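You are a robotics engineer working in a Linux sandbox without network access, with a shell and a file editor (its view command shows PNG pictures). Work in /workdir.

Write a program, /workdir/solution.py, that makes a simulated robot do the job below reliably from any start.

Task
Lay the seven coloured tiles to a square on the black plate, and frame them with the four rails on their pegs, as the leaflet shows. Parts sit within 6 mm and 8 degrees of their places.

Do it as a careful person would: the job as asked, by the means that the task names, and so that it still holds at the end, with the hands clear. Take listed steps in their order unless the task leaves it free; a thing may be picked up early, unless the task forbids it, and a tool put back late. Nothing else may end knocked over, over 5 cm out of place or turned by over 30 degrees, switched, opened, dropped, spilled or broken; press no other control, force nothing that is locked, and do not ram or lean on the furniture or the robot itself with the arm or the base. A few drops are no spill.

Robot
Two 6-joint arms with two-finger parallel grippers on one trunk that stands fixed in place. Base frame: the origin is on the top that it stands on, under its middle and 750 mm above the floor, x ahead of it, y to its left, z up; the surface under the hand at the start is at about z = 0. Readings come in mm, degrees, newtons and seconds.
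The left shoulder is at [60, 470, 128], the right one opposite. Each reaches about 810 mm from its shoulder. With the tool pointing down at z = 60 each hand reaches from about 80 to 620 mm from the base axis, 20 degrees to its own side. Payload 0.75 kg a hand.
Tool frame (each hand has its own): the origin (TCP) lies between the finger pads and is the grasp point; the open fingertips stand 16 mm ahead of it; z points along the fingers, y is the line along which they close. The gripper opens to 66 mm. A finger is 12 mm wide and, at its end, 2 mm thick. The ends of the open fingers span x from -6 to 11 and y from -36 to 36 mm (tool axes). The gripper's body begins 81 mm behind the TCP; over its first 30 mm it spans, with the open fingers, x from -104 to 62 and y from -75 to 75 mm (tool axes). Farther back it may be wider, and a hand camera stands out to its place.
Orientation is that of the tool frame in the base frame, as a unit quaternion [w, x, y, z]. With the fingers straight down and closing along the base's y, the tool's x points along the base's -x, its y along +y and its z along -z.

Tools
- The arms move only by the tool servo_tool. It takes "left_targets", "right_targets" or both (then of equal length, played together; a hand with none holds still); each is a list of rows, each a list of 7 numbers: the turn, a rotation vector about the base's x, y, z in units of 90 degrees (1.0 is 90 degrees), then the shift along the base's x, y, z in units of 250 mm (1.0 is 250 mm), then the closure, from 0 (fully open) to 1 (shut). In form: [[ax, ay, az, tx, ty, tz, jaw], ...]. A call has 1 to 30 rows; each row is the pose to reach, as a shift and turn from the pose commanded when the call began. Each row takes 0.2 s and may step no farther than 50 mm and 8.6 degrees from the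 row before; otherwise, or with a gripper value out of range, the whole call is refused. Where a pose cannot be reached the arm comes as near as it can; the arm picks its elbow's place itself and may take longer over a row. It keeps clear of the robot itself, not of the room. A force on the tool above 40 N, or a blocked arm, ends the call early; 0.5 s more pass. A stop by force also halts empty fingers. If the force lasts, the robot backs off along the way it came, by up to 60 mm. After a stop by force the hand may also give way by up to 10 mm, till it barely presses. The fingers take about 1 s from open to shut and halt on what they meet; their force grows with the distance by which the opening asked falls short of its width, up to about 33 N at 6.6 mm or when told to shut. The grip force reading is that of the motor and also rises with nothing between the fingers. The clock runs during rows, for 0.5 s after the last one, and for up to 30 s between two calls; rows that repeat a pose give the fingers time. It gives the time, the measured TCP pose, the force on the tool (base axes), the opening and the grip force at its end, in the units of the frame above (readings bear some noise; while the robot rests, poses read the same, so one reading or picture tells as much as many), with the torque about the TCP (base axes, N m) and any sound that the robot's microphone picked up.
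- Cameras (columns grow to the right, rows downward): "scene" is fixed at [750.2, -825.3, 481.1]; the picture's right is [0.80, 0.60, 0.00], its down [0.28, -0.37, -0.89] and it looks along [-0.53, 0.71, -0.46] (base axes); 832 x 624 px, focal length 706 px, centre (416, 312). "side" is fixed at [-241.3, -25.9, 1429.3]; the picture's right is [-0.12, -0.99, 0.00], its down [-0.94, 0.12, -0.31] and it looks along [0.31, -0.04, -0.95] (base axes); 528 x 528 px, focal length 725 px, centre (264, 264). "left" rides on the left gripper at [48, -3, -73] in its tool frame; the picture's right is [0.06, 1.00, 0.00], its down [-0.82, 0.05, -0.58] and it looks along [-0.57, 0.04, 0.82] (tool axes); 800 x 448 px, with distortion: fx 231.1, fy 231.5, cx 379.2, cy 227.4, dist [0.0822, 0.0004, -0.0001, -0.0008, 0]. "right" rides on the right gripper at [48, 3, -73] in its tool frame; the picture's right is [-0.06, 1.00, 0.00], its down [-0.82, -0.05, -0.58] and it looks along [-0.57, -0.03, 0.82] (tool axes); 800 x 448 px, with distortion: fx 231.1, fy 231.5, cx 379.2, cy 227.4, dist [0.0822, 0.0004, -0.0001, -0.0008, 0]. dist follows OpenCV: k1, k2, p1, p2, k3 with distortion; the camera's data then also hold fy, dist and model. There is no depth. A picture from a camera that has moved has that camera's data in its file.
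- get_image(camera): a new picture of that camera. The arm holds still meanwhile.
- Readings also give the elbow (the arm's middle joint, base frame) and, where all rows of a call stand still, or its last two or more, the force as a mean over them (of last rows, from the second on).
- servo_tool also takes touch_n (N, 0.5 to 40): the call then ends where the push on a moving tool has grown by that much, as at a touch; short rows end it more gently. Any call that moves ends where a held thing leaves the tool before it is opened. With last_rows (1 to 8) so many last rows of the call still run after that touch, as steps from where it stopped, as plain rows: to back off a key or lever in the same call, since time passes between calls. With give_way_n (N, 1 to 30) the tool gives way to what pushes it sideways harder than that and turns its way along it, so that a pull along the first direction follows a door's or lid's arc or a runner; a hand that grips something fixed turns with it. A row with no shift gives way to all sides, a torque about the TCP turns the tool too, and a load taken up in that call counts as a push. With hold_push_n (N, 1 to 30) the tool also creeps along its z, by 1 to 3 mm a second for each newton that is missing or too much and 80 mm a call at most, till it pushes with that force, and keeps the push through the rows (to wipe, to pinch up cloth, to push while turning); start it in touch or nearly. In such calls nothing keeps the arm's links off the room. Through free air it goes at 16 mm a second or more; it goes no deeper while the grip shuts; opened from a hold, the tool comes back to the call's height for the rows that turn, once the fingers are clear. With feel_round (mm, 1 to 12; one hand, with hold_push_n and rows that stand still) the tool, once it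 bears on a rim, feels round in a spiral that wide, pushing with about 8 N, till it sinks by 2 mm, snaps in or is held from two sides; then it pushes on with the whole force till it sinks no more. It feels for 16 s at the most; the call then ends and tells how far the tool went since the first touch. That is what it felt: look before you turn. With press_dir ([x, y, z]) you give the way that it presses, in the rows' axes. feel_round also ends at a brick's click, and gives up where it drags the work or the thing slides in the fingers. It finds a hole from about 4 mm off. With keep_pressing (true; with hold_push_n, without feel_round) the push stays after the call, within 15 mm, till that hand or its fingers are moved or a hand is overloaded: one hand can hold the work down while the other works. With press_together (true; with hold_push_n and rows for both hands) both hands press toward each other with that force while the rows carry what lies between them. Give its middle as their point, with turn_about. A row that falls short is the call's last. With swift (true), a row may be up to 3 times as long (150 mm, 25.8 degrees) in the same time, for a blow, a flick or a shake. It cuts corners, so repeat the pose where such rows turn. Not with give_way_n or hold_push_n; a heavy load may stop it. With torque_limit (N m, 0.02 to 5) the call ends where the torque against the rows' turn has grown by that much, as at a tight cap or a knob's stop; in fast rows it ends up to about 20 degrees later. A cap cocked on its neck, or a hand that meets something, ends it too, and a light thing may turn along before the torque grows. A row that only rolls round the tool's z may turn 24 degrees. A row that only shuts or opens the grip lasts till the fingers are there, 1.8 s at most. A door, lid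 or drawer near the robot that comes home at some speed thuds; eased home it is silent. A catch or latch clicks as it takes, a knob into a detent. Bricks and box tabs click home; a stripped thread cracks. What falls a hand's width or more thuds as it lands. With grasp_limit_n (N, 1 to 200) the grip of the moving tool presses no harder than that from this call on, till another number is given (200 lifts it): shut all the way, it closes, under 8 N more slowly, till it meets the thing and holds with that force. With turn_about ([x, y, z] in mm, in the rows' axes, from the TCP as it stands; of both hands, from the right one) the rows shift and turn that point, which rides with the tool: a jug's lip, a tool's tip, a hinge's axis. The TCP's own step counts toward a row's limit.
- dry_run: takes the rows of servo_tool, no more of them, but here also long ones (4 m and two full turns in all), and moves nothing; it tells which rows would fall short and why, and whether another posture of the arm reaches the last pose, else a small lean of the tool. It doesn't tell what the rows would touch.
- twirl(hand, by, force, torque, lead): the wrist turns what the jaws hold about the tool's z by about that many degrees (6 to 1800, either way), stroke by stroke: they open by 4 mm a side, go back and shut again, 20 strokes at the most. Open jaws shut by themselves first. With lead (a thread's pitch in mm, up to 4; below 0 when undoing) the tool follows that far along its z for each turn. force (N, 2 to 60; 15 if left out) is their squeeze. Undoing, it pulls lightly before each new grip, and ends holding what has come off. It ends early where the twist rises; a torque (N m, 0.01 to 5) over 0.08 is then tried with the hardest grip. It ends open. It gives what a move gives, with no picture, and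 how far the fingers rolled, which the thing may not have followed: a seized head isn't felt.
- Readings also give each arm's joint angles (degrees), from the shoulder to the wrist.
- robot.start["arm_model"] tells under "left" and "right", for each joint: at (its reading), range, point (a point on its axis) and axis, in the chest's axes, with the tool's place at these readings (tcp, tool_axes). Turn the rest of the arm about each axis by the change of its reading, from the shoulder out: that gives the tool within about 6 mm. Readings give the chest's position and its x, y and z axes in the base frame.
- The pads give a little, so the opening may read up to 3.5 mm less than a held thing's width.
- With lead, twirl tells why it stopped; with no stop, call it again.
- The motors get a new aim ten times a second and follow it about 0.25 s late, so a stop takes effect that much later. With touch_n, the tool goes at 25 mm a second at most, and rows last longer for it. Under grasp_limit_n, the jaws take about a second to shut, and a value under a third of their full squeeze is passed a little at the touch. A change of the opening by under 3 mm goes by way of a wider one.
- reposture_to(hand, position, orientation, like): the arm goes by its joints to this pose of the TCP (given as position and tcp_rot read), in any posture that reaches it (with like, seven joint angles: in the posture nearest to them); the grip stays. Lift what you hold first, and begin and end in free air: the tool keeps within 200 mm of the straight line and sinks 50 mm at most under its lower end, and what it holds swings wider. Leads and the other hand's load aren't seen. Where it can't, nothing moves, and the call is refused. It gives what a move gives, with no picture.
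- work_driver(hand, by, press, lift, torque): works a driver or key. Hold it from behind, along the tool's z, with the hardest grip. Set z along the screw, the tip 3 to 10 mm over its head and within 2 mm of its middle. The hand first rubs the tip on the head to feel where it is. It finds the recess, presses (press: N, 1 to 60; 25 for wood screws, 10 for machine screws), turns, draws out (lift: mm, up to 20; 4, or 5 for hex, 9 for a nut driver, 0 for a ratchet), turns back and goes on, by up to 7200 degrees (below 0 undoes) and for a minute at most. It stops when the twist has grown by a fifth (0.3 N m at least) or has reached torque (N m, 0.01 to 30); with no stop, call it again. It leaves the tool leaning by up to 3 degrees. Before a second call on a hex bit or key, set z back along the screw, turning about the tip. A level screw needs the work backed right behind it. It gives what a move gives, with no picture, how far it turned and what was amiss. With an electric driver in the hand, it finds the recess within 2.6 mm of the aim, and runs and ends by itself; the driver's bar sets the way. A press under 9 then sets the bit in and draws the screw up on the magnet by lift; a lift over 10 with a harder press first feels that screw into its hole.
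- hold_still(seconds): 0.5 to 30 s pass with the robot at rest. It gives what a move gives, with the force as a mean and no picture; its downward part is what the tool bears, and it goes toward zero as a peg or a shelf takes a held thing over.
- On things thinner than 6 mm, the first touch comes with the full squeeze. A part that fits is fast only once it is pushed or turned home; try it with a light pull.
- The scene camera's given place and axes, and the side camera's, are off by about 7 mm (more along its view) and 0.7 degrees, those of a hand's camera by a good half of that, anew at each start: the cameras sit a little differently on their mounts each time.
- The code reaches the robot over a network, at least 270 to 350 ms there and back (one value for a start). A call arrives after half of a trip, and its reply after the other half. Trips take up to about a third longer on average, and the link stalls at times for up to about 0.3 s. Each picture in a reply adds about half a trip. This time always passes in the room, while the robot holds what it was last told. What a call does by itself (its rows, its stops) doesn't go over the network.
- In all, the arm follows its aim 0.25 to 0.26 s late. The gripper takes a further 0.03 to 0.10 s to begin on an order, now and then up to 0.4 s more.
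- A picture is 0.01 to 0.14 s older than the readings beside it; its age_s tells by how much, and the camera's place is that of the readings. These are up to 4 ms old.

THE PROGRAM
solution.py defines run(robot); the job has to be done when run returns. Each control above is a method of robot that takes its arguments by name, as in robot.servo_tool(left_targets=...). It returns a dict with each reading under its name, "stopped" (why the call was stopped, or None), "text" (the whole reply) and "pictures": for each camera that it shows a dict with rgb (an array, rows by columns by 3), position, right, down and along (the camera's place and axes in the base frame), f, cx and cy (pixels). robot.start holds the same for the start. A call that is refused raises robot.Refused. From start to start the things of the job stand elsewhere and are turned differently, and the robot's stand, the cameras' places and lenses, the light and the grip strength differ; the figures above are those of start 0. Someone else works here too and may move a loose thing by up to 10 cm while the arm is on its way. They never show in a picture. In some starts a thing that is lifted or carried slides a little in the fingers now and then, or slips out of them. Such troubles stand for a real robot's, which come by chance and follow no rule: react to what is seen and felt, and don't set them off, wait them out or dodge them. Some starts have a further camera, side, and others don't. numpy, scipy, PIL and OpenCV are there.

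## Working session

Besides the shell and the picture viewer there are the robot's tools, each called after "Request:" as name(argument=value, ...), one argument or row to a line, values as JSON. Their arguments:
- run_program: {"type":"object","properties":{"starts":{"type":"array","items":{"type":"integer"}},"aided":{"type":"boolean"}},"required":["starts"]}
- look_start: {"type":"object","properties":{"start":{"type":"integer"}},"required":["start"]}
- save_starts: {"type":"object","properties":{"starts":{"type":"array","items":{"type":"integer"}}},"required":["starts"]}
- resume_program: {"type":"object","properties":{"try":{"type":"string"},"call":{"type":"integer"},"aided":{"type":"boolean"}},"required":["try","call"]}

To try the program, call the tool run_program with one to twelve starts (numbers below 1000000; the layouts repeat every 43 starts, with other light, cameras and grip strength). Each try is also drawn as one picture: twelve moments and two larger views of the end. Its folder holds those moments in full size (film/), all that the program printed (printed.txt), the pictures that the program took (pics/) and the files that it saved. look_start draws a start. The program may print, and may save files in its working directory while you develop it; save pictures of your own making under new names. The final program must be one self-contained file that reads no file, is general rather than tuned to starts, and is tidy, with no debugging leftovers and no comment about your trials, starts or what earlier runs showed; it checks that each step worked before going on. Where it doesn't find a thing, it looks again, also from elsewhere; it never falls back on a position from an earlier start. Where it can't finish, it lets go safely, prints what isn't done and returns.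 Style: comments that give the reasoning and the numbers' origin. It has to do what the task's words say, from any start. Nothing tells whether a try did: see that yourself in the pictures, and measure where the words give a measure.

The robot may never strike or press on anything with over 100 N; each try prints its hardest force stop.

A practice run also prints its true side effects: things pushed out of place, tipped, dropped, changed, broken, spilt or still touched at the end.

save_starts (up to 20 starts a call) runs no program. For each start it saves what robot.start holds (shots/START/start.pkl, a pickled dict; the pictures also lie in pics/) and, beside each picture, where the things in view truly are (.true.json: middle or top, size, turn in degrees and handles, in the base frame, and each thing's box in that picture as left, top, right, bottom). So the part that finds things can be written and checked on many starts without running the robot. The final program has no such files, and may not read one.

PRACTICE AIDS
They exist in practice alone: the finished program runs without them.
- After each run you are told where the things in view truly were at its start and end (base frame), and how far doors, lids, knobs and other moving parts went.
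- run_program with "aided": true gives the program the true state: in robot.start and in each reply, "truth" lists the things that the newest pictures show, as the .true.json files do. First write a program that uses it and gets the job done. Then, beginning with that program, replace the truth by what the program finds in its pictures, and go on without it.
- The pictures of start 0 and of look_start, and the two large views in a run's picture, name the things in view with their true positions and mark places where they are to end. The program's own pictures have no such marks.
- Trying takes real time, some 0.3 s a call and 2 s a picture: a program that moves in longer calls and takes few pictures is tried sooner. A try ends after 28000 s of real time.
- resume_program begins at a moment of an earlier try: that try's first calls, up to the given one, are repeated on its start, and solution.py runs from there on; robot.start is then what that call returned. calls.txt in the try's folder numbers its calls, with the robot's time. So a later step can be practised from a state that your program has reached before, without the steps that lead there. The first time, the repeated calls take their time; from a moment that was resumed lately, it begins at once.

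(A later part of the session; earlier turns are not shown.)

```bash
cd /workdir && ls -la . src dev && wc -l src/*.py && cat build.sh resume.sh
```

```text
.:
total 160
drwxr-xr-x 10 agent agent   4096 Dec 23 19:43 .
drwxr-xr-x 22 root  root    4096 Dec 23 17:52 ..
drwxr-xr-x  2 agent agent   4096 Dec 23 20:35 __pycache__
-rwxr-xr-x  1 agent agent    424 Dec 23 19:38 build.sh
drwxr-xr-x  2 agent agent   4096 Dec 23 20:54 dev
drwxr-xr-x  2 agent agent   4096 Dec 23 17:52 pics
-rwxr-xr-x  1 agent agent    587 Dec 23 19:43 resume.sh
drwxr-xr-x 45 agent agent   4096 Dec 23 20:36 runs
-rw-r--r--  1 agent agent    825 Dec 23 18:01 sheet.py
drwxr-xr-x 50 agent agent   4096 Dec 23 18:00 shots
-rw-r--r--  1 agent agent 103206 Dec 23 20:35 solution.py
drwxr-xr-x  2 agent agent   4096 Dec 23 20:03 src
drwxr-xr-x  3 agent agent   4096 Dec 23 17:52 start0
-rw-r--r--  1 agent agent    583 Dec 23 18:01 tab.py
drwxr-xr-x  2 agent agent   4096 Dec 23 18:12 v

dev:
total 178932
drwxr-xr-x  2 agent agent      4096 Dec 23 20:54 .
drwxr-xr-x 10 agent agent      4096 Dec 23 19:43 ..
-rw-r--r--  1 agent agent     20500 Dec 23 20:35 _r.py
-rw-r--r--  1 agent agent       715 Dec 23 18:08 a1.py
-rw-r--r--  1 agent agent      1010 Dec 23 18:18 a10.py
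-rw-r--r--  1 agent agent      1313 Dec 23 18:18 a11.py
-rw-r--r--  1 agent agent      1186 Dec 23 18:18 a12.py
-rw-r--r--  1 agent agent       683 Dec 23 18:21 a13.py
-rw-r--r--  1 agent agent       502 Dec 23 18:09 a2.py
-rw-r--r--  1 agent agent       819 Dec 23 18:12 a3.py
-rw-r--r--  1 agent agent       787 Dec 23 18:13 a4.py
-rw-r--r--  1 agent agent      1026 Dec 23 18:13 a5.py
-rw-r--r--  1 agent agent      3109 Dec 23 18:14 a6.py
-rw-r--r--  1 agent agent      4121 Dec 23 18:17 a7.py
-rw-r--r--  1 agent agent      1401 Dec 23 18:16 a8.py
-rw-r--r--  1 agent agent      2286 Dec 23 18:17 a9.py
-rw-r--r--  1 agent agent       591 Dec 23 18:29 b1.py
-rw-r--r--  1 agent agent      2146 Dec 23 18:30 b2.py
-rw-r--r--  1 agent agent      1472 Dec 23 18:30 b3.py
-rw-r--r--  1 agent agent      1170 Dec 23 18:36 b4.py
-rw-r--r--  1 agent agent       415 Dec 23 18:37 b5.py
-rw-r--r--  1 agent agent       595 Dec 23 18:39 b6.py
-rw-r--r--  1 agent agent      2296 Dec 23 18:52 b7.py
-rw-r--r--  1 agent agent       551 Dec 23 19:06 b8.py
-rw-r--r--  1 agent agent       562 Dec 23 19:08 b9.py
-rw-r--r--  1 agent agent      1552 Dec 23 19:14 c1.py
-rw-r--r--  1 agent agent     52465 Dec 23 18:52 col.pkl
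-rw-r--r--  1 agent agent     73939 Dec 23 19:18 col2.pkl
-rw-r--r--  1 agent agent      1801 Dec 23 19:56 d0.py
-rw-r--r--  1 agent agent       241 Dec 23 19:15 d1.py
-rw-r--r--  1 agent agent      1526 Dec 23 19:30 d10.py
-rw-r--r--  1 agent agent      1162 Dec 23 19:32 d11.py
-rw-r--r--  1 agent agent       222 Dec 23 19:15 d2.py
-rw-r--r--  1 agent agent      1479 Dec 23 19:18 d3.py
-rw-r--r--  1 agent agent      1061 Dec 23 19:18 d4.py
-rw-r--r--  1 agent agent      1436 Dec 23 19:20 d5.py
-rw-r--r--  1 agent agent       363 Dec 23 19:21 d6.py
-rw-r--r--  1 agent agent      1007 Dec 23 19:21 d7.py
-rw-r--r--  1 agent agent      1136 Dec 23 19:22 d8.py
-rw-r--r--  1 agent agent       838 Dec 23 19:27 d9.py
-rw-r--r--  1 agent agent       512 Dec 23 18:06 e1.py
-rw-r--r--  1 agent agent      1382 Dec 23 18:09 e2.py
-rw-r--r--  1 agent agent      1511 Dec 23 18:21 e3.py
-rw-r--r--  1 agent agent    129227 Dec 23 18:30 fobs.pkl
-rw-r--r--  1 agent agent      3028 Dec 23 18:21 kin0.py
-rw-r--r--  1 agent agent      2020 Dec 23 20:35 lay.py
-rw-r--r--  1 agent agent     81405 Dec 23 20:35 lib.py
-rw-r--r--  1 agent agent 182607414 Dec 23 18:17 pl.pkl
-rw-r--r--  1 agent agent      1394 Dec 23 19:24 rec.py
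-rw-r--r--  1 agent agent       341 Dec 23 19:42 show.py
-rw-r--r--  1 agent agent      1769 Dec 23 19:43 t1.py
-rw-r--r--  1 agent agent      2522 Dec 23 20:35 t2.py
-rw-r--r--  1 agent agent      1263 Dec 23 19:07 u.py
-rw-r--r--  1 agent agent       696 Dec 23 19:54 v.py
-rw-r--r--  1 agent agent       901 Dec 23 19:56 v1.py
-rw-r--r--  1 agent agent       524 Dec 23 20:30 v2.py
-rw-r--r--  1 agent agent       700 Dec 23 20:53 v3.py
-rw-r--r--  1 agent agent       966 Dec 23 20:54 v4.py
-rw-r--r--  1 agent agent      1386 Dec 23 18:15 vis0.py
-rw-r--r--  1 agent agent      2706 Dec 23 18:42 x1.py
-rw-r--r--  1 agent agent      5162 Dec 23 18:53 x2.py
-rw-r--r--  1 agent agent      1908 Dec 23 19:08 x3.py
-rw-r--r--  1 agent agent       895 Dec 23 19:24 x4.py
-rw-r--r--  1 agent agent      1887 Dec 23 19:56 x5.py
-rw-r--r--  1 agent agent       944 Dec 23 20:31 x6.py

src:
total 104
drwxr-xr-x  2 agent agent  4096 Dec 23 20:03 .
drwxr-xr-x 10 agent agent  4096 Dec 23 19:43 ..
-rw-r--r--  1 agent agent  6470 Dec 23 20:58 p1_geometry.py
-rw-r--r--  1 agent agent  9397 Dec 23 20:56 p2_camera.py
-rw-r--r--  1 agent agent  8151 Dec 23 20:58 p3_arm.py
-rw-r--r--  1 agent agent  7087 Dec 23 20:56 p4_plate.py
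-rw-r--r--  1 agent agent  7943 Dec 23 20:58 p5_parts.py
-rw-r--r--  1 agent agent 11035 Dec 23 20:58 p6_scene.py
-rw-r--r--  1 agent agent  7886 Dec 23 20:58 p7_reach.py
-rw-r--r--  1 agent agent 11152 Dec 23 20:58 p8_hands.py
-rw-r--r--  1 agent agent 17657 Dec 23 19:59 p9_job.py
  205 src/p1_geometry.py
  179 src/p2_camera.py
  160 src/p3_arm.py
  141 src/p4_plate.py
  145 src/p5_parts.py
  198 src/p6_scene.py
  150 src/p7_reach.py
  227 src/p8_hands.py
  358 src/p9_job.py
 1763 total
#!/bin/bash
# usage: build.sh [experiment file]  -> dev build; build.sh final -> clean build
cd /workdir
if [ "$1" = final ]; then cat src/p*.py | grep -v -E '^ *(note|keep)\(' > solution.py; else cat src/p*.py $1 dev/rec.py > solution.py; fi
cat src/p*.py > dev/lib.py; printf '\ndef note(*a): print(*[np.round(x,2) if isinstance(x,(float,np.ndarray)) else x for x in a])\n' >> dev/lib.py
python3 -m py_compile solution.py
#!/bin/bash
# usage: resume.sh run call expfile : builds with the state kept at that call
cd /workdir
python3 - "$@" <<'PY'
import sys,pickle,zlib,base64
K=pickle.load(open(f'runs/{sys.argv[1]}/keep.pkl','rb'));c=int(sys.argv[2])
print('kept at',list(K['states']))
s=base64.b64encode(zlib.compress(K['states'][c])).decode()
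open('dev/_r.py','w').write(open('dev/x5.py').read()+f"\nimport zlib,base64\nSTATE=zlib.decompress(base64.b64decode('{s}'));BASE={c}\n"
 "def run(robot):\n    KEEP['base']=BASE\n    trial(restore(STATE,robot))\n"+open(sys.argv[3]).read())
PY
./build.sh dev/_r.py
```

```bash
cd /workdir && cat src/p1*.py src/p2*.py
```

```text
"""Lay the tangram on its plate and frame it, in the leaflet's order.

Units are mm and radians; a pose is a 4 x 4 matrix. The arms are soft and their
readings are off by degrees, so the program first calibrates each arm and its
hand camera against the fingers and the plate. It then measures every part from
close by, sets it down near its place and slides it home with the fingertips.
"""
from itertools import islice, product

import cv2
import numpy as np
from scipy.optimize import least_squares
from scipy.spatial.transform import Rotation

DEG = np.pi / 180
inv, norm = np.linalg.inv, np.linalg.norm


class Trouble(Exception):
    """A step did not work out; the caller may look again and repeat it."""


# ------------------------------------------------------------------ geometry

def pose(rotation=np.eye(3), position=(0, 0, 0)):
    T = np.eye(4)
    T[:3, :3], T[:3, 3] = rotation, position
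    return T


def turn(vector):
    return cv2.Rodrigues(np.asarray(vector, float))[0]


def turn_of(R):
    """Rotation vector of R, exact also for tiny angles."""
    v = np.array([R[2, 1] - R[1, 2], R[0, 2] - R[2, 0], R[1, 0] - R[0, 1]]) / 2
    angle = np.arctan2(norm(v), (np.trace(R) - 1) / 2)
    return v / np.sinc(angle / np.pi) if angle < 3 else cv2.Rodrigues(np.array(R))[0].ravel()


def rot_x(a):
    return turn((a, 0, 0))


def rot_y(a):
    c, s = np.cos(a), np.sin(a)
    return np.array([[c, 0, s], [0, 1, 0], [-s, 0, c]])


def rot_z(a):
    c, s = np.cos(a), np.sin(a)
    return np.array([[c, -s, 0], [s, c, 0], [0, 0, 1]])


def twist(six):
    return pose(turn(six[3:]), six[:3])


def twist_of(T):
    return np.r_[T[:3, 3], turn_of(T[:3, :3])]


def flat(x, y, yaw=0.0, z=0.0):
    return pose(rot_z(yaw), (x, y, z))


def moved(T, shift):
    return pose(T[:3, :3], T[:3, 3] + shift)


def raised(T, dz):
    return moved(T, (0, 0, dz))


def apply(T, points):
    return np.asarray(points) @ T[:3, :3].T + T[:3, 3]


def at_height(points, z):
    points = np.asarray(points, float)
    return np.c_[points, np.full(len(points), z)]


def wrap(angle, period=2 * np.pi):
    return (angle + period / 2) % period - period / 2


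def unit(v):
    return v / (norm(v, axis=-1, keepdims=True) + 1e-12)


def yaw_of(T):
    return np.arctan2(T[1, 0] - T[0, 1], T[0, 0] + T[1, 1])


def tilt_of(T):
    return np.arccos(min(1.0, abs(T[2, 2])))


def level(T):
    return flat(T[0, 3], T[1, 3], yaw_of(T), T[2, 3])


def box(x0, x1, y0, y1):
    return np.array([[x0, y0], [x1, y0], [x1, y1], [x0, y1]], float)


def normals(polygon):
    """Outward normals of a convex, anticlockwise polygon; side i starts at corner i."""
    sides = np.roll(polygon, -1, axis=0) - polygon
    return unit(np.c_[sides[:, 1], -sides[:, 0]])


def outside(points, polygon):
    """How far each point lies beyond the polygon's sides (below 0: inside)."""
    n = normals(polygon)
    return (points[..., :2] @ n.T - np.sum(polygon * n, axis=1)).max(axis=-1)


def gap_between(a, b, shifts=np.zeros(2)):
    """Gap between two convex polygons (below 0: overlap), for each shift of the first."""
    n = np.vstack([-normals(a), normals(b)])
    return ((a @ n.T).min(axis=0) - (b @ n.T).max(axis=0) + shifts @ n.T).max(axis=-1)


def hull(points):
    return cv2.convexHull(np.float32(points[:, :2]))[:, 0].astype(float)


def ring(radius, count):
    return radius * np.array([rot_z(a)[:2, 0] for a in np.arange(count) * 2 * np.pi / count])


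class Body:
    """A convex prism that stands on z = 0 of its frame; T is its pose, None while unknown."""

    def __init__(self, outline, height, T=None):
        self.outline, self.height, self.T = outline, height, T
        n = normals(outline)
        self.normals = np.vstack([at_height(n, 0), (0, 0, 1), (0, 0, -1)])
        self.offsets = np.r_[np.sum(outline * n, axis=1), height, 0]
        self.corners = np.vstack([at_height(outline, 0), at_height(outline, height)])

    def beyond(self, points):
        """How far points lie beyond each face."""
        return apply(inv(self.T), points) @ self.normals.T - self.offsets

    def hides(self, eye, points):
        """Whether the body, grown sideways by a millimetre, lies between the eye and each point."""
        start, end = (self.beyond(p) - (self.normals[:, 2] == 0) for p in (eye, points))
        t = start / np.where(abs(start - end) < 1e-9, 1e-9, start - end)
        enter = np.where(start > end, t, 0).max(axis=-1).clip(0)
        leave = np.where(start <= end, t, 1).min(axis=-1)
        return (enter < leave) & ((1 - enter) * norm(points - eye, axis=-1) > 2)

    @property
    def footprint(self):
        return hull(apply(self.T, self.corners))

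    @property
    def top(self):
        return apply(self.T, self.corners)[:, 2].max()

    @property
    def middle(self):
        return apply(self.T, (0, 0, self.height / 2))


DOWN = pose(rot_y(np.pi))


def hand_pose(position, yaw, pitch=0.0, roll=0.0):
    """Fingers down, the camera looking toward yaw; pitch leans them that way too."""
    return pose(rot_z(yaw) @ rot_y(np.pi - pitch) @ rot_x(roll), position)


# ---------------------------------------------------------------- kinematics
# Link sizes and joint ranges are those of robot.start["arm_model"].

UPPER_ARM = np.array([59.55, 0.0, 300.0])
FOREARM, WRIST_TO_TCP, TCP_TO_TIP = 300.0, 199.7, 16.0
JOINT_LOW = np.array([-170, -100, 24, -170, 8, -168]) * DEG     # elbow: 13 deg short of straight
JOINT_HIGH = np.array([170, 67, 172, 170, 123, 168]) * DEG


def forward(shoulder, q):
    R = rot_z(q[0]) @ rot_y(q[1])
    p = shoulder + R @ UPPER_ARM
    R = R @ rot_y(q[2])
    p = p + R[:, 2] * FOREARM
    R = R @ rot_z(q[3]) @ rot_y(q[4]) @ rot_z(q[5])
    return pose(R, p + R[:, 2] * WRIST_TO_TCP)


def inverse(shoulder, T):
    """Elbow-up joint angles for a TCP pose; out of reach, the arm comes out straight."""
    w = T[:3, 3] - T[:3, 2] * WRIST_TO_TCP - shoulder
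    upper, crank = norm(UPPER_ARM), np.arctan2(UPPER_ARM[0], UPPER_ARM[2])
    bend = np.arccos(np.clip((w @ w - upper ** 2 - FOREARM ** 2) / (2 * upper * FOREARM), -1, 1))
    lean = np.arctan2(norm(w[:2]), w[2]) - np.arctan2(FOREARM * np.sin(bend), upper + FOREARM * np.cos(bend))
    waist = np.arctan2(w[1], w[0])
    M = (rot_z(waist) @ rot_y(lean + bend)).T @ T[:3, :3]
    return np.array([waist, lean - crank, bend + crank, np.arctan2(M[1, 2], M[0, 2]),
                     np.arccos(np.clip(M[2, 2], -1, 1)), np.arctan2(M[2, 1], -M[2, 0])])


# ------------------------------------------------------------------ pictures
# The hand frame used throughout has the tool's axes, with its origin midway between
# the two fingertips' ends. Finger outline (x, y beyond the pad, z), measured in it:

TIP_HALF = 5.0
FINGER_EDGES = np.array([[[5.0, 1.6, 0], [12.0, 17.5, -35.6]],      # outer edge, camera side
                         [[5.0, 0, 0], [-5.0, 0, 0]],               # the tip's end
                         [[-5.0, 0, 0], [-25.1, 5.6, -55.6]]])      # inner edge, far side
TABLE_COLOUR = np.array([196.0, 167.0, 91.0])       # as a camera of average colour cast shows it


def finger_edges(gap, side):
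    return (FINGER_EDGES + (0, gap / 2, 0)) * (1, side, 1)


def tool_camera(side):
    """The hand camera in the TCP's frame, as the robot reckons it."""
    along = unit(np.array([-0.5744, 0.0345 * side, 0.8179]))
    right = np.array([0.0604 * side, 0.9982, 0.0])
    right = unit(right - along * (right @ along))
    return pose(np.c_[right, np.cross(along, right), along], (47.5, -2.8 * side, -72.6))


class Shot:
    """A hand camera's picture, freed of distortion, with the arm's state at that moment."""

    def __init__(self, arm, picture, q):
        self.arm, self.q, self.gap = arm, q, arm.gap
        # The given centre counts from the picture's corner, OpenCV from the first pixel's middle.
        self.f, self.centre = picture["f"], np.array([picture["cx"], picture["cy"]]) - 0.5
        K = np.array([[self.f, 0, self.centre[0]], [0, self.f, self.centre[1]], [0, 0, 1]])
        lens = K.copy()
        lens[1, 1] = picture.get("fy", self.f)
        height, width = picture["rgb"].shape[:2]
        u, v = cv2.initUndistortRectifyMap(lens, np.array(picture.get("dist", np.zeros(5)), float),
                                           None, K, (width, height), cv2.CV_32FC1)
        self.rgb = cv2.remap(np.ascontiguousarray(picture["rgb"][..., :3], np.uint8), u, v, cv2.INTER_CUBIC)
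        self.lit = ((u > 2) & (u < width - 3) & (v > 2) & (v < height - 3)).astype(np.uint8)
        # Exposure changes from picture to picture; the yellow table, where it shows, is the yardstick.
        sample = np.float32(self.rgb[::5, ::5])
        hue, saturation, value = cv2.split(cv2.cvtColor(sample, cv2.COLOR_RGB2HSV))
        table = sample[(abs(hue - 44) < 11) & (abs(saturation - 0.53) < 0.18) & (value > 80)]
        self.table = np.median(table, axis=0) if len(table) > 300 else 1.15 * TABLE_COLOUR
        self.light = self.table[1] * TABLE_COLOUR[0] / TABLE_COLOUR[1]
        self.update()

    def update(self):
        """Take the camera's place and the fingers' shadow from the arm's present calibration."""
        self.hand = self.arm.hand_at(self.q)
        self.camera = self.hand @ self.arm.mount
        hidden = np.zeros_like(self.lit)
        for side in (-1, 1):
            e = self.pixels(apply(inv(self.arm.mount), finger_edges(self.gap, side)))
            # Past the measured edges the finger is taken as wide as the picture and as long.
            low = e[2, 0] + 6 * (e[2, 1] - e[2, 0])
            far = self.centre[0] + side * 2000
            outline = [e[0, 1], e[0, 0], e[1, 0], e[1, 1], low, (far, low[1]), (far, e[0, 1, 1])]
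            cv2.fillPoly(hidden, [np.int32(outline)], 1)
        self.clear = self.lit & (1 - cv2.dilate(hidden, np.ones((7, 7), np.uint8)))

    def pixels(self, points):
        """Project points that are given in the camera's frame."""
        depth = points[..., 2:]
        return np.where(depth > 5, self.f * points[..., :2] / np.maximum(depth, 5) + self.centre, -999)

    def project(self, points):
        return self.pixels(apply(inv(self.camera), points))

    def colours(self, uv):
        uv = uv.astype(np.float32)
        return cv2.remap(self.rgb.astype(np.float32), uv, None, cv2.INTER_LINEAR)

    def sees(self, uv):
        u, v = np.rint(uv[..., 0]).astype(int), np.rint(uv[..., 1]).astype(int)
        height, width = self.clear.shape
        return (self.clear[v.clip(0, height - 1), u.clip(0, width - 1)] > 0) & \
            (u >= 0) & (u < width) & (v >= 0) & (v < height)

    def shows(self, points, bodies):
        """Which points are in the picture, with no finger and none of these bodies in front of them."""
        seen = self.sees(self.project(points))
        for body in bodies:
            if body.T is not None and seen.any() and norm(body.T[:2, 3] - points[:, :2].mean(axis=0)) < 300:
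                seen &= ~body.hides(self.camera[:3, 3], points)
        return seen

    def planes(self, uv, n):
        """Normals of the planes through the lens and the image lines (point uv, normal n)."""
        return np.c_[n, -np.sum(n * (uv - self.centre), axis=1) / self.f]

    def trace(self, T, points, along, outward, reach, judge, masked=True):
        """Look for a body's edge across each of its points; T is the body in the camera's frame.

        judge(inner, outer) rates the colours on both sides of a candidate. Returns the
        indices of the points that found an edge, their planes, and how many were in view.
        """
        uv = self.pixels(apply(T, points))
        step = self.pixels(apply(T, points + 0.1 * along)) - uv
        n = unit(np.c_[step[:, 1], -step[:, 0]])
        n *= np.sign(np.sum(n * (self.pixels(apply(T, points + 0.1 * outward)) - uv), axis=1))[:, None]
        index = np.flatnonzero(self.sees(uv) if masked else uv[:, 0] > 0)
        if not len(index):
            return index, np.zeros((0, 3)), 0
        uv, n = uv[index], n[index]
        s = np.arange(-reach - 3, reach + 3.1, 0.5)
        ray = uv[:, None] + s[:, None] * n[:, None]
        sideways = np.c_[n[:, 1], -n[:, 0]][:, None]
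        profile = self.colours(np.vstack([ray - sideways, ray, ray + sideways]))
        profile = profile.reshape(3, len(uv), -1, 3).mean(axis=0)
        slope = norm(profile[:, 7:-3] - profile[:, 3:-7], axis=2)
        rating = judge(profile[:, :-10], profile[:, 10:])
        s, rows = s[5:-5], np.arange(len(uv))
        peak = (slope >= np.roll(slope, 1, axis=1)) & (slope >= np.roll(slope, -1, axis=1)) & (slope > 8)
        score = (np.sqrt(slope) * rating * peak / (1 + (s / (1.5 * reach)) ** 2))[:, 1:-1]
        best = score.argmax(axis=1) + 1
        a, b, c = (slope[rows, best + k] for k in (-1, 0, 1))
        found = uv + (s[best] + 0.25 * (a - c) / np.minimum(a - 2 * b + c, -1e-6))[:, None] * n
        good = (score.max(axis=1) > 0) & (rating[rows, best] > 0.3)
        if masked:
            good &= self.sees(found)
        return index[good], self.planes(found[good], n[good]), len(index)


def ramp(value, low, high):
    return np.clip((value - low) / (high - low), 0, 1)


def fit_pose(T, sightings, prior, doubt, scale):
    """Move the body pose T until its points lie in the planes in which they were seen.

    A sighting is (shot, camera pose, body points, planes, weights). doubt is the prior's
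    covariance, in the body's axes; scale is the miss in pixels that halves a
    point's say. Returns the pose, its information matrix and the misses in pixels.
    """
    for _ in range(5):
        rows, misses, weights = [np.zeros((0, 6))], [np.zeros(0)], [np.zeros(0)]
        for shot, camera, points, planes, weight in sightings:
            M = inv(camera) @ T
            seen = apply(M, points)
            gain = shot.f / np.maximum(seen[:, 2], 5)
            miss = np.sum(planes * seen, axis=1) * gain
            n = (planes * gain[:, None] - np.outer(miss * gain / shot.f, (0, 0, 1))) @ M[:3, :3]
            rows.append(np.c_[n, np.cross(points, n)])
            misses.append(miss)
            weights.append(weight / (1 + (miss / scale) ** 2))
        J, miss, w = np.vstack(rows), np.concatenate(misses), np.concatenate(weights)
        information = J.T @ (J * w[:, None]) / scale ** 2
        pull = J.T @ (w * miss) / scale ** 2 + inv(doubt) @ twist_of(inv(prior) @ T)
        T = T @ twist(-np.linalg.solve(information + inv(doubt), pull))
    return T, information, miss


def spread(xy, z, tilt, yaw):
    """A pose's covariance, from standard deviations in mm and degrees."""
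    return np.diag([xy, xy, z, tilt * DEG, tilt * DEG, yaw * DEG]) ** 2


def find_mount(shots, nominal):
    """The camera's pose in the hand frame, from the outlines of the dark fingers."""
    def judge(inner, outer):
        return ramp(outer.max(axis=-1) - inner.max(axis=-1), 25, 60) * (np.ptp(inner, axis=-1) < 45)

    T = prior = inv(nominal)
    for reach, scale in ((24, 8), (14, 4), (7, 2), (3, 0.7), (2, 0.4)):
        sightings, wanted = [], 0
        for shot in shots:
            for side in (-1, 1):
                outwards = ((1, 0, 0), (0, -side, 0), (0, -side, 0))
                for (a, b), last, outward in zip(finger_edges(shot.gap, side), (0.5, 0.85, 0.7), outwards):
                    points = a + np.linspace(0.15, last, 10)[:, None] * (b - a)
                    index, planes, count = shot.trace(T, points, unit(b - a), np.array(outward), reach, judge, False)
                    sightings.append((shot, np.eye(4), points[index], planes, np.ones(len(index))))
                    wanted += count
        T, _, miss = fit_pose(T, sightings, prior, spread(4, 5, 0.35, 0.35), scale)
    if np.sum(abs(miss) < 1) < 0.4 * wanted:
        raise Trouble("the fingers are not where the hand camera should see them")
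    return inv(T)
```

```bash
cd /workdir && cat src/p3*.py src/p4*.py src/p5*.py
```

```text
# ---------------------------------------------------------------------- arms

OPEN = 66.0
# Friction lets a joint rest this far short of its command, with the wrist 500 mm out.
JOINT_PLAY = np.array([0.16, 1.0, 0.54, 0.24, 0.29, 0.22]) * DEG
STROKE = 35.0       # a descent this long, slowing down, ends within about 0.6 mm of where it last did


class Arm:
    """One arm, driven in terms of the true pose of its fingertips."""

    def __init__(self, robot, name):
        self.robot, self.name = robot, name
        self.side = 1 if name == "left" else -1
        self.shoulder = np.array([60.0, 470.0 * self.side, 128.0])
        self.mount = flat(-2.0, 0, 0, -TCP_TO_TIP - 1.5) @ tool_camera(self.side)
        self.tint = np.ones(3)          # the camera's colour cast
        self.errors = np.zeros(15)      # 6 joint zeros, 3 of the foot's place, 6 of the tip's pose
        self.bias = np.zeros(6)         # joint angles behind the camera's pose, less those read
        self.heading = np.zeros(6)      # each joint's last direction
        self.read(robot.start)
        self.command = forward(self.shoulder, self.q + self.lead(self.q))
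        self.jaw = 1 - min(self.gap / OPEN, 1.0)

    def read(self, reply):
        w, *xyz = reply[self.name + "_tcp_rot"]
        tcp = pose(Rotation.from_quat([*xyz, w]).as_matrix(), reply[self.name + "_position"])
        self.q = inverse(self.shoulder, tcp) + self.bias
        self.gap = reply[self.name + "_finger_gap"]
        self.force = np.array(reply[self.name + "_wrist_force"])

    def hand_at(self, q, errors=None):
        e = self.errors if errors is None else errors
        return forward(self.shoulder + e[6:9], q + e[:6]) @ flat(2.0, 0, 0, TCP_TO_TIP) @ twist(e[9:])

    @property
    def hand(self):
        return self.hand_at(self.q)

    def joints_for(self, T):
        e = self.errors
        return inverse(self.shoulder + e[6:9], T @ inv(flat(2.0, 0, 0, TCP_TO_TIP) @ twist(e[9:]))) - e[:6]

    def reaches(self, T):
        q = self.joints_for(T)
        return bool(np.all(q > JOINT_LOW) and np.all(q < JOINT_HIGH))

    def bearing(self, point):
        return np.arctan2(*(point[:2] - self.shoulder[:2])[::-1])

    def lead(self, q):
        """How far each joint's command has to be ahead: its sag under gravity and its friction."""
        lever = ((rot_y(q[1]) @ UPPER_ARM)[0] + FOREARM * np.sin(q[1] + q[2])) / 500
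        sag = np.array([0, -1.14 * lever, -0.27 * np.sin(q[1] + q[2]), 0, 0, 0]) * DEG
        return sag + self.heading * JOINT_PLAY * (1, max(1.2 * lever - 0.2, 0.3), 1, 1, 1, 1)

    def rows(self, poses):
        return [[*map(float, turn_of(T[:3, :3] @ self.command[:3, :3].T) / (90 * DEG)),
                 *map(float, (T[:3, 3] - self.command[:3, 3]) / 250), float(self.jaw)] for T in poses]

    def send(self, targets, **options):
        """Command TCP poses, cut into rows of a legal length. Returns why it stopped, if it did."""
        poses, last = [], self.command
        for T in targets:
            shift, swing = T[:3, 3] - last[:3, 3], turn_of(T[:3, :3] @ last[:3, :3].T)
            count = int(max(norm(shift) / 49, norm(swing) / (8.4 * DEG))) + 1
            poses += [pose(turn(swing * k) @ last[:3, :3], last[:3, 3] + shift * k)
                      for k in np.arange(1, count + 1) / count]
            last = T
        for i in range(0, len(poses), 20):      # 20 rows turn by less than 180 degrees
            reply = self.robot.servo_tool(**{self.name + "_targets": self.rows(poses[i:i + 20])}, **options)
            self.command = poses[i:i + 20][-1]
            self.read(reply)
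            if reply["stopped"]:
                self.heading = np.zeros(6)
                self.settle(1.0)
                return reply["stopped"]
        return None

    def settle(self, trust):
        """Rows count from a command that is never reported: infer it from where the arm rests."""
        inferred = forward(self.shoulder, self.q + self.lead(self.q))
        self.command = self.command @ twist(trust * twist_of(inv(self.command) @ inferred))

    def follow(self, path, trust=1.0, **options):
        """Go through joint angles; trust says how much of the final miss is taken as lasting."""
        targets, before = [], self.q
        for q in path:
            self.heading = np.clip(self.heading + (q - before) / (0.15 * DEG), -1, 1)
            aim = q + self.lead(q)
            aim[2] = max(aim[2], JOINT_LOW[2] - 5 * DEG)
            targets.append(forward(self.shoulder, aim))
            before = q
        stopped = self.send(targets, **options)
        self.settle(trust)
        return stopped

    def line(self, A, B, step):
        """Poses along the straight line from A to B, turning the way that the wrist can."""
        def split(T):
            yaw, bearing = yaw_of(T @ DOWN), self.bearing(T[:3, 3])
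            return np.r_[T[:3, 3], bearing + wrap(yaw - bearing), turn_of((rot_z(yaw) @ DOWN[:3, :3]).T @ T[:3, :3])]
        a, b = split(A), split(B)
        count = int(max(norm((b - a)[:3]) / step, norm((b - a)[3:]) / (7 * DEG))) + 1
        return [pose(rot_z(v[3]) @ DOWN[:3, :3] @ turn(v[4:]), v[:3]) for v in np.linspace(a, b, count + 1)[1:]]

    def go(self, *poses, step=35.0, **options):
        path = sum((self.line(A, B, step) for A, B in zip((self.hand,) + poses, poses)), [])
        return self.follow([self.joints_for(T) for T in path], **options)

    def rise(self, height):
        """Back out along the fingers, gently, since they may be close beside something; then straight up."""
        out = [self.hand @ flat(0, 0, 0, -d) for d in (3.5, 11)]
        up = [raised(out[1], k * max(height - 11, 0)) for k in (0.45, 1)]
        return self.follow([self.joints_for(T) for T in out + up], trust=0.5)

    def land(self, T, trust, **options):
        """Come down on T, with every joint arriving from the same side each time. Returns the miss."""
        q = self.joints_for(T)
        # Shoulder and elbow both have to move well, else one of them sticks.
        change = q - self.joints_for(raised(T, 5))
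        share = np.clip(change[2] / change[1], 0.5, 2)
        back = (forward(self.shoulder, q - 0.01 * np.array([0, 1, share, 0, -1 - share, 0]))
                - forward(self.shoulder, q))[:3, 3]
        back *= STROKE / back[2]
        down = [self.joints_for(moved(T, k * back)) for k in (1, 0.74, 0.5, 0.3, 0.15, 0.06, 0)]
        aside = np.array([1, 0, 0, 1.5, 0, 1.5]) * DEG
        hand = self.hand
        climb = T[2, 3] + STROKE - hand[2, 3]
        up = [self.joints_for(raised(hand, k * climb)) for k in ((0.2, 0.6, 1) if climb > 22 else ())]
        stopped = self.follow(up + [down[0] - aside, down[0] - aside / 2] + down, trust, **options)
        if stopped:
            raise Trouble(f"the {self.name} hand was stopped on its way down: {stopped}")
        return self.hand[:3, 3] - T[:3, 3]

    def aim_gap(self, gap):
        """The opening to ask for in the rows to come."""
        self.jaw = float(np.clip(1 - gap / OPEN, 0, 1))

    def set_gap(self, gap, **options):
        self.aim_gap(gap)
        return self.send([self.command], **options)

    def would_reach(self, way, poses):
        """The robot's own word on whether, coming by that way, it reaches the poses without meeting itself."""
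        rows = self.rows([forward(self.shoulder, self.joints_for(T)) for T in way + poses])
        text = self.robot.dry_run(**{self.name + "_targets": rows})["text"]
        short = text.partition("fall short")[2].partition("(")[0].replace(",", " ").split()
        return not any(word.isdigit() and int(word) > len(way) for word in short)

    def look(self):
        picture = self.robot.get_image(camera=self.name)["pictures"][self.name]
        u, _, v = np.linalg.svd(np.array([picture["right"], picture["down"], picture["along"]]).T)
        q = inverse(self.shoulder, pose(u @ v, picture["position"]) @ inv(tool_camera(self.side)))
        # The picture's pose is steadier than the readings, and has a zero of its own.
        self.bias = self.bias + 0.4 * (q - self.q)
        self.q = q
        return Shot(self, picture, q)


# ----------------------------------------------------------------- the plate
# Plate frame: origin under its middle, x away from the label, y to the left.

PLATE_HALF, PLATE_FOOT, PLATE_TOP = 100.0, 4.0, 14.0
PEG_RADIUS, PEG_TOP = 4.0, 22.0
PEGS = np.array([(rot_z(k * np.pi / 2) @ (73.4, t, 0))[:2] for k in range(4) for t in (54.1, -35.9)])
PEG_GLINT = 21.8        # height of the middle of a peg's bright, bevelled head


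class Grid:
    """Square cells on a level plane; rows run along x, columns along y."""

    def __init__(self, x0, x1, y0, y1, cell):
        self.origin, self.cell = np.array([x0, y0], float), cell
        self.points = np.stack(np.meshgrid(np.arange(x0, x1, cell), np.arange(y0, y1, cell), indexing="ij"), -1)
        self.shape = self.points.shape[:2]

    def view(self, shot, z):
        """The picture as it falls on the plane at height z, and where it shows that plane."""
        uv = shot.project(np.dstack([self.points, np.full(self.shape, z)]))
        return shot.colours(uv), shot.sees(uv)

    def mask(self, polygon):
        image = np.zeros(self.shape, np.uint8)
        corners = np.int32(np.rint((polygon - self.origin)[:, ::-1] / self.cell * 16))
        return cv2.fillConvexPoly(image, corners, 1, shift=4) > 0

    def match(self, evidence, polygon, rim, yaws):
        """Best (score, x, y, yaw) of a shape with evidence of +1 inside and -1 on a rim round it."""
        size = int((norm(polygon, axis=1).max() + 2 * rim) / self.cell) + 1
        offsets = np.stack(np.mgrid[-size:size + 1, -size:size + 1], -1) * self.cell
        best = (-np.inf, 0, 0, 0)
        for yaw in yaws:
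            beyond = outside(offsets, polygon @ rot_z(yaw)[:2, :2].T)
            inner, border = beyond < 0, (beyond > 0.25 * rim) & (beyond < rim)
            kernel = np.float32(0.6 * inner / inner.sum() - 0.4 * border / border.sum())
            score = cv2.filter2D(np.float32(evidence), -1, kernel, borderType=cv2.BORDER_CONSTANT)
            i = np.unravel_index(score.argmax(), self.shape)
            best = max(best, (score[i], *self.points[i], yaw))
        return best


def plate_like(rgb):
    """Dark and without hue; the rails' board is bluer and lighter."""
    top = rgb.max(axis=-1)
    return ramp(top, 165, 140) * ramp(np.ptp(rgb, axis=-1) / (top + 15), 0.3, 0.22)


def spot_plate(shots):
    """The plate's rough pose and how well it matches, from pictures of any part of it."""
    grid = Grid(80, 540, -300, 320, 5.0)
    votes, views = np.zeros(grid.shape), np.zeros(grid.shape)
    for shot in shots:
        rgb, seen = grid.view(shot, PLATE_TOP)
        votes += seen * (2 * plate_like(rgb) - 1)
        views += seen
    square = box(-PLATE_HALF, PLATE_HALF, -PLATE_HALF, PLATE_HALF)
    score, x, y, yaw = grid.match(votes / np.maximum(views, 1), square, 24, np.arange(-45, 45, 3) * DEG)
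    return flat(x, y, yaw), score


def plate_edges(shot, T, reach, bodies):
    """Sightings of the plate's outline against the lighter table, and how many there should be."""
    def judge(inner, outer):
        warmer = (outer - inner) @ (1.0, 0.5, -0.5)
        return ramp(warmer, 15, 50) * (np.ptp(inner, axis=-1) < 50)

    M = inv(shot.camera) @ T
    eye, sightings, wanted = inv(M)[:3, 3], [], 0
    for k in range(4):
        R = rot_z(k * np.pi / 2)
        t = np.arange(-94.0, 95, 4)
        t = t[abs(t) > (45 if k == 2 else -1)]          # the label lies along the near edge
        z = PLATE_FOOT if eye @ R[:, 0] > PLATE_HALF else PLATE_TOP
        points = np.c_[np.full(len(t), PLATE_HALF), t, np.full(len(t), z)] @ R.T
        points = points[shot.shows(apply(T, points), bodies)]
        index, planes, count = shot.trace(M, points, R[:, 1], R[:, 0], reach, judge)
        sightings.append((shot, shot.camera, points[index], planes, np.full(len(index), 0.3)))
        wanted += count
    return sightings, wanted


def plate_pegs(shot, T, reach, bodies):
    """Sightings of the pegs' heads: bright blobs of the expected size."""
    circle = at_height(ring(PEG_RADIUS, 12), 0)
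    points, planes = [], []
    for peg in at_height(PEGS, PEG_GLINT):
        rim = shot.project(apply(T, peg + circle))
        if not (shot.sees(rim).all() and shot.shows(apply(T, peg + 1.5 * circle[::3]), bodies).all()):
            continue
        middle = rim.mean(axis=0)
        half = int(abs(rim - middle).max() + reach)
        red = cv2.getRectSubPix(shot.rgb, (2 * half + 1, 2 * half + 1), tuple(middle))[..., 0].astype(np.float32)
        ground = np.percentile(red, 35)
        bright = red[red > ground + 30]
        if len(bright) < 5:
            continue
        fine = cv2.resize(red, None, fx=4, fy=4)
        _, _, stats, centres = cv2.connectedComponentsWithStats(
            np.uint8(fine > 0.6 * ground + 0.4 * np.percentile(bright, 40)))
        area = 16 * cv2.contourArea(np.float32(rim))
        for (x, y, w, h, size), centre in zip(stats[1:], centres[1:]):
            if 0.5 < size / area < 1.7 and min(x, y) > 0 and max(x + w, y + h) < len(fine):
                uv = shot.project(apply(T, peg)) + (centre + 0.5) / 4 - 0.5 - half
                points += [peg, peg]
                planes.append(shot.planes(np.array([uv, uv]), np.eye(2)))
                break
    return [(shot, shot.camera, np.array(points), np.vstack(planes), np.full(len(points), 2.0))] if points else []


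def fit_plate(shot, prior, doubt, reaches, bodies=()):
    """The plate's pose as this picture has it, that pose's information, and the sightings: good, wanted."""
    T = prior
    for reach in reaches:
        sightings, wanted = plate_edges(shot, T, reach, bodies)
        sightings += plate_pegs(shot, T, reach + 3, bodies) if reach < 7 else []
        T, information, miss = fit_pose(T, sightings, prior, doubt, max(0.6, reach / 4))
    return T, information, int(np.sum(abs(miss) < 1)), wanted


def calibrate(arms, views, plate):
    """Fit the arms' errors and the plate's pose to views of it: (shot, plate in camera, information)."""
    # One sigma of each error, as far as the task's text gives them; and of a single reading.
    likely = np.r_[np.array([1.5, 0.5, 0.5, 3.5, 1.5, 3.5]) * DEG, 4, 4, 4, 2, 2, 2, [0.3 * DEG] * 3]
    jitter = spread(0.6, 0.6, 0.15, 0.15)
    roots = [np.linalg.cholesky(inv(inv(information + 1e-6 * np.eye(6)) + jitter)).T for _, _, information in views]

    def misses(x):
        errors = dict(zip(arms, x[3:].reshape(len(arms), -1) * likely))
        place = plate @ flat(x[0], x[1], x[2] * DEG)
        parts = [root @ twist_of(inv(shot.arm.hand_at(shot.q, errors[shot.arm]) @ shot.arm.mount @ seen) @ place)
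                 for (shot, seen, _), root in zip(views, roots)]
        return np.concatenate(parts + [x[3:]])

    x = np.concatenate([np.zeros(3)] + [arm.errors / likely for arm in arms])
    x = least_squares(misses, x, loss="soft_l1", f_scale=2.0, max_nfev=20).x
    for arm, errors in zip(arms, x[3:].reshape(len(arms), -1) * likely):
        arm.errors = errors
    return plate @ flat(x[0], x[1], x[2] * DEG), misses(x)[:6 * len(views)].reshape(-1, 6)


# --------------------------------------------------------------------- parts

# Corners of the tiles in the leaflet's square of 128 mm, in the plate frame, in steps of 32 mm.
TILES = {"pink": [(2, 2), (0, 0), (2, -2)], "blue": [(2, -2), (0, 0), (-2, -2)],
         "yellow": [(2, 2), (0, 2), (1, 1)], "orange": [(0, 0), (-1, 1), (-1, -1)],
         "red": [(-1, 1), (-2, 0), (-2, -2), (-1, -1)], "purple": [(0, 2), (-2, 2), (-2, 0)],
         "green": [(0, 2), (-1, 1), (0, 0), (1, 1)]}
TILE_HEIGHT, TILE_INSET = 5.0, 0.2          # a tile is cut that much under its place, on each side
RAIL_HALF, RAIL_HEIGHT = np.array([73.0, 9.0]), 12.0
HOLES, HOLE_RADIUS = np.array([[45.0, 0], [-45.0, 0]]), 4.5
# Hue range, least saturation, and range of brightness over the table's, after white balance.
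COLOURS = {"red": (-6, 13, 0.4, 0.6, 9), "orange": (19, 32, 0.3, 0.93, 9), "rail": (17, 32, 0.28, 0.2, 0.9),
           "table": (36, 50, 0.25, 0.45, 9), "yellow": (55, 72, 0.4, 0.7, 9), "green": (85, 120, 0.18, 0.7, 9),
           "blue": (150, 215, 0.1, 0.88, 9), "purple": (270, 310, 0.3, 0.55, 9), "pink": (316, 345, 0.35, 0.6, 9),
           "board": (160, 215, 0.1, 0.4, 0.9)}


def coloured(shot, rgb, name, slack=0.0):
    """How well colours of this picture suit the named thing, from 0 to 1; slack widens the ranges."""
    hsv = cv2.cvtColor(np.float32(rgb / shot.arm.tint).reshape(1, -1, 3), cv2.COLOR_RGB2HSV).reshape(rgb.shape)
    first, last, saturation, dim, bright = COLOURS[name]
    off = abs(wrap(hsv[..., 0] - (first + last) / 2, 360)) - (last - first) / 2 - 12 * slack
    light = hsv[..., 2] / shot.light
    return ramp(off, 3, -1) * ramp(hsv[..., 1] / saturation + slack / 2, 0.7, 1.1) * \
        ramp(np.minimum(light - dim, bright - light) + 0.4 * slack, -0.06, 0.04)


def same(rgb, other, lenient=False):
    """How alike two colours are, from 0 to 1; lenient allows for shade."""
    light = (rgb.sum(axis=-1) + 10) / (other.sum(axis=-1) + 10)
    cast = norm(rgb / light[..., None] - other, axis=-1) / (norm(other, axis=-1) + 1)
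    return ramp(abs(np.log(light)) - 0.5 * lenient, 0.4, 0.15) * ramp(cast - 0.06 * lenient, 0.14, 0.06)


class Part(Body):
    """A tile or rail. Its frame lies under its centre of area; folds is its number of like turns."""

    def __init__(self, name):
        self.name, self.is_rail = name, name == "rail"
        self.laid = False       # whether it has been brought to its place on the plate
        self.last = None        # where it was when it went missing
        self.folds = {"green": 4, "red": 2, "rail": 2}.get(name, 1)
        if self.is_rail:
            super().__init__(box(-1, 1, -1, 1) * RAIL_HALF, RAIL_HEIGHT)
        else:
            corners = 32.0 * np.array(TILES[name])
            n, before = normals(corners), np.roll(normals(corners), 1, axis=0)
            inward = (n + before) / (1 + np.sum(n * before, axis=1))[:, None]
            super().__init__(corners - corners.mean(axis=0) - TILE_INSET * inward, TILE_HEIGHT)
            self.home = flat(*corners.mean(axis=0), z=PLATE_TOP)
            # The corners are rounded, which matters where a tip comes near a peg.
            sides = unit(np.roll(self.outline, -1, axis=0) - self.outline)
            blunt = np.vstack([self.outline + 1.5 * sides, self.outline - 1.5 * np.roll(sides, 1, axis=0)])
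            self.corners = np.vstack([at_height(blunt, 0), at_height(blunt, TILE_HEIGHT)])
        points, sides = [], []
        for i, (a, b) in enumerate(zip(self.outline, np.roll(self.outline, -1, axis=0))):
            length = norm(b - a)
            for t in np.linspace(3.5, length - 3.5, int(np.clip(length / 3.5, 3, 20))) / length:
                points.append(a + t * (b - a))
                sides.append(i)
        self.samples, self.sample_sides = np.array(points), np.array(sides)

    def __str__(self):
        return "a rail" if self.is_rail else f"the {self.name} tile"

    def lose(self, near=None):
        self.last = self.middle if near is None else near
        self.T, self.laid = None, False

    def alike(self, T):
        """All poses in which the part covers the same place."""
        return [T @ flat(0, 0, k * 2 * np.pi / self.folds) for k in range(self.folds)]

    def rolled(self, T, angle):
        middle = flat(0, 0, 0, self.height / 2)
        return T @ middle @ pose(rot_x(angle)) @ inv(middle)

    def resting(self, T, floor, roll):
        """The part level on a floor about where it is at T; a rail may be rolled about its length."""
        x, y, _ = apply(T, (0, 0, self.height / 2))
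        T = self.rolled(flat(x, y, yaw_of(T)), roll)
        return raised(T, floor - apply(T, self.corners)[:, 2].min())


def part_sightings(shot, part, T, reach, bodies, lifted):
    """The edges of the part, and rims of its holes, that this picture shows; and how many it should.

    A lying tile's sides are in shade, so its top face stands out. A rail's or a lifted
    tile's are nearly as bright as the top, and there the silhouette is the clear line.
    """
    M = inv(shot.camera) @ T
    facing = part.normals @ inv(M)[:3, 3] - part.offsets > 0
    silhouette = lifted or part.is_rail

    def in_view(points):
        return shot.shows(apply(T, points), [body for body in bodies if body is not part])

    points, outward = [], []
    for face, z in ((-2, part.height), (-1, 0.0)):
        chosen = facing[part.sample_sides] != facing[face] if silhouette else np.full(len(part.samples), z > 0)
        points.append(at_height(part.samples[chosen], z))
        outward.append(part.normals[part.sample_sides[chosen]] + silhouette * part.normals[face])
    points, outward = np.vstack(points), np.vstack(outward)
    keep = in_view(points)
    points, outward, wanted = points[keep], outward[keep], keep.sum()
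    inner = at_height(np.vstack([0.3 * part.samples, 0.7 * part.samples]), part.height / (1 + (T[2, 2] < 0.9)))
    inner = inner[in_view(inner)]
    if not wanted or len(inner) < 4:
        return [], wanted
    rgb = shot.colours(shot.pixels(apply(M, inner))[None])[0]
    rgb = rgb[coloured(shot, rgb, part.name, slack=float(reach < 7 or lifted)) > 0.5]
    if len(rgb) < 0.25 * len(inner):
        return [], wanted
    own = np.median(rgb, axis=0)

    def along(outward):
        return np.cross((0, 0, 1), outward)

    index, planes, _ = shot.trace(M, points, along(outward), outward, reach,
                                  lambda a, b: same(a, own, silhouette) * (1 - 0.65 * same(b, own)))
    sightings = [(shot, shot.camera, points[index], planes, np.full(len(index), 0.5))]
    eye = inv(M)[:3, 3]
    if part.is_rail and reach < 7 and norm(eye) < 260 and abs(eye[2] - part.height / 2) > 0.35 * norm(eye):
        outward = np.tile(at_height(ring(1, 10), 0), (2, 1))
        points = at_height(np.repeat(HOLES, 10, axis=0), part.height * facing[-2]) + HOLE_RADIUS * outward
        keep = in_view(points)
        points, outward = points[keep], outward[keep]
        index, planes, count = shot.trace(M, points, along(outward), outward, min(reach, 4),
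                                          lambda a, b: same(b, own, True) * (1 - same(a, b)))
        sightings.append((shot, shot.camera, points[index], planes, np.full(len(index), 1.0)))
        wanted += count
    return sightings, wanted


def fit_part(shots, part, prior, doubt, reaches, bodies=(), lifted=False):
    """The part's pose, the share of its visible outline that bears it out, and what doubt remains, in mm."""
    T = prior
    for reach in reaches:
        found = [part_sightings(shot, part, T, reach, bodies, lifted) for shot in shots]
        T, information, miss = fit_pose(T, sum((f[0] for f in found), []), prior, doubt, max(0.6, reach / 4))
    support = np.sum(abs(miss) < 1.0) / max(sum(f[1] for f in found), 15)
    variance = np.diag(inv(information + inv(doubt)))
    return T, support, np.sqrt(variance[0] + variance[1] + 30 ** 2 * variance[5])
```

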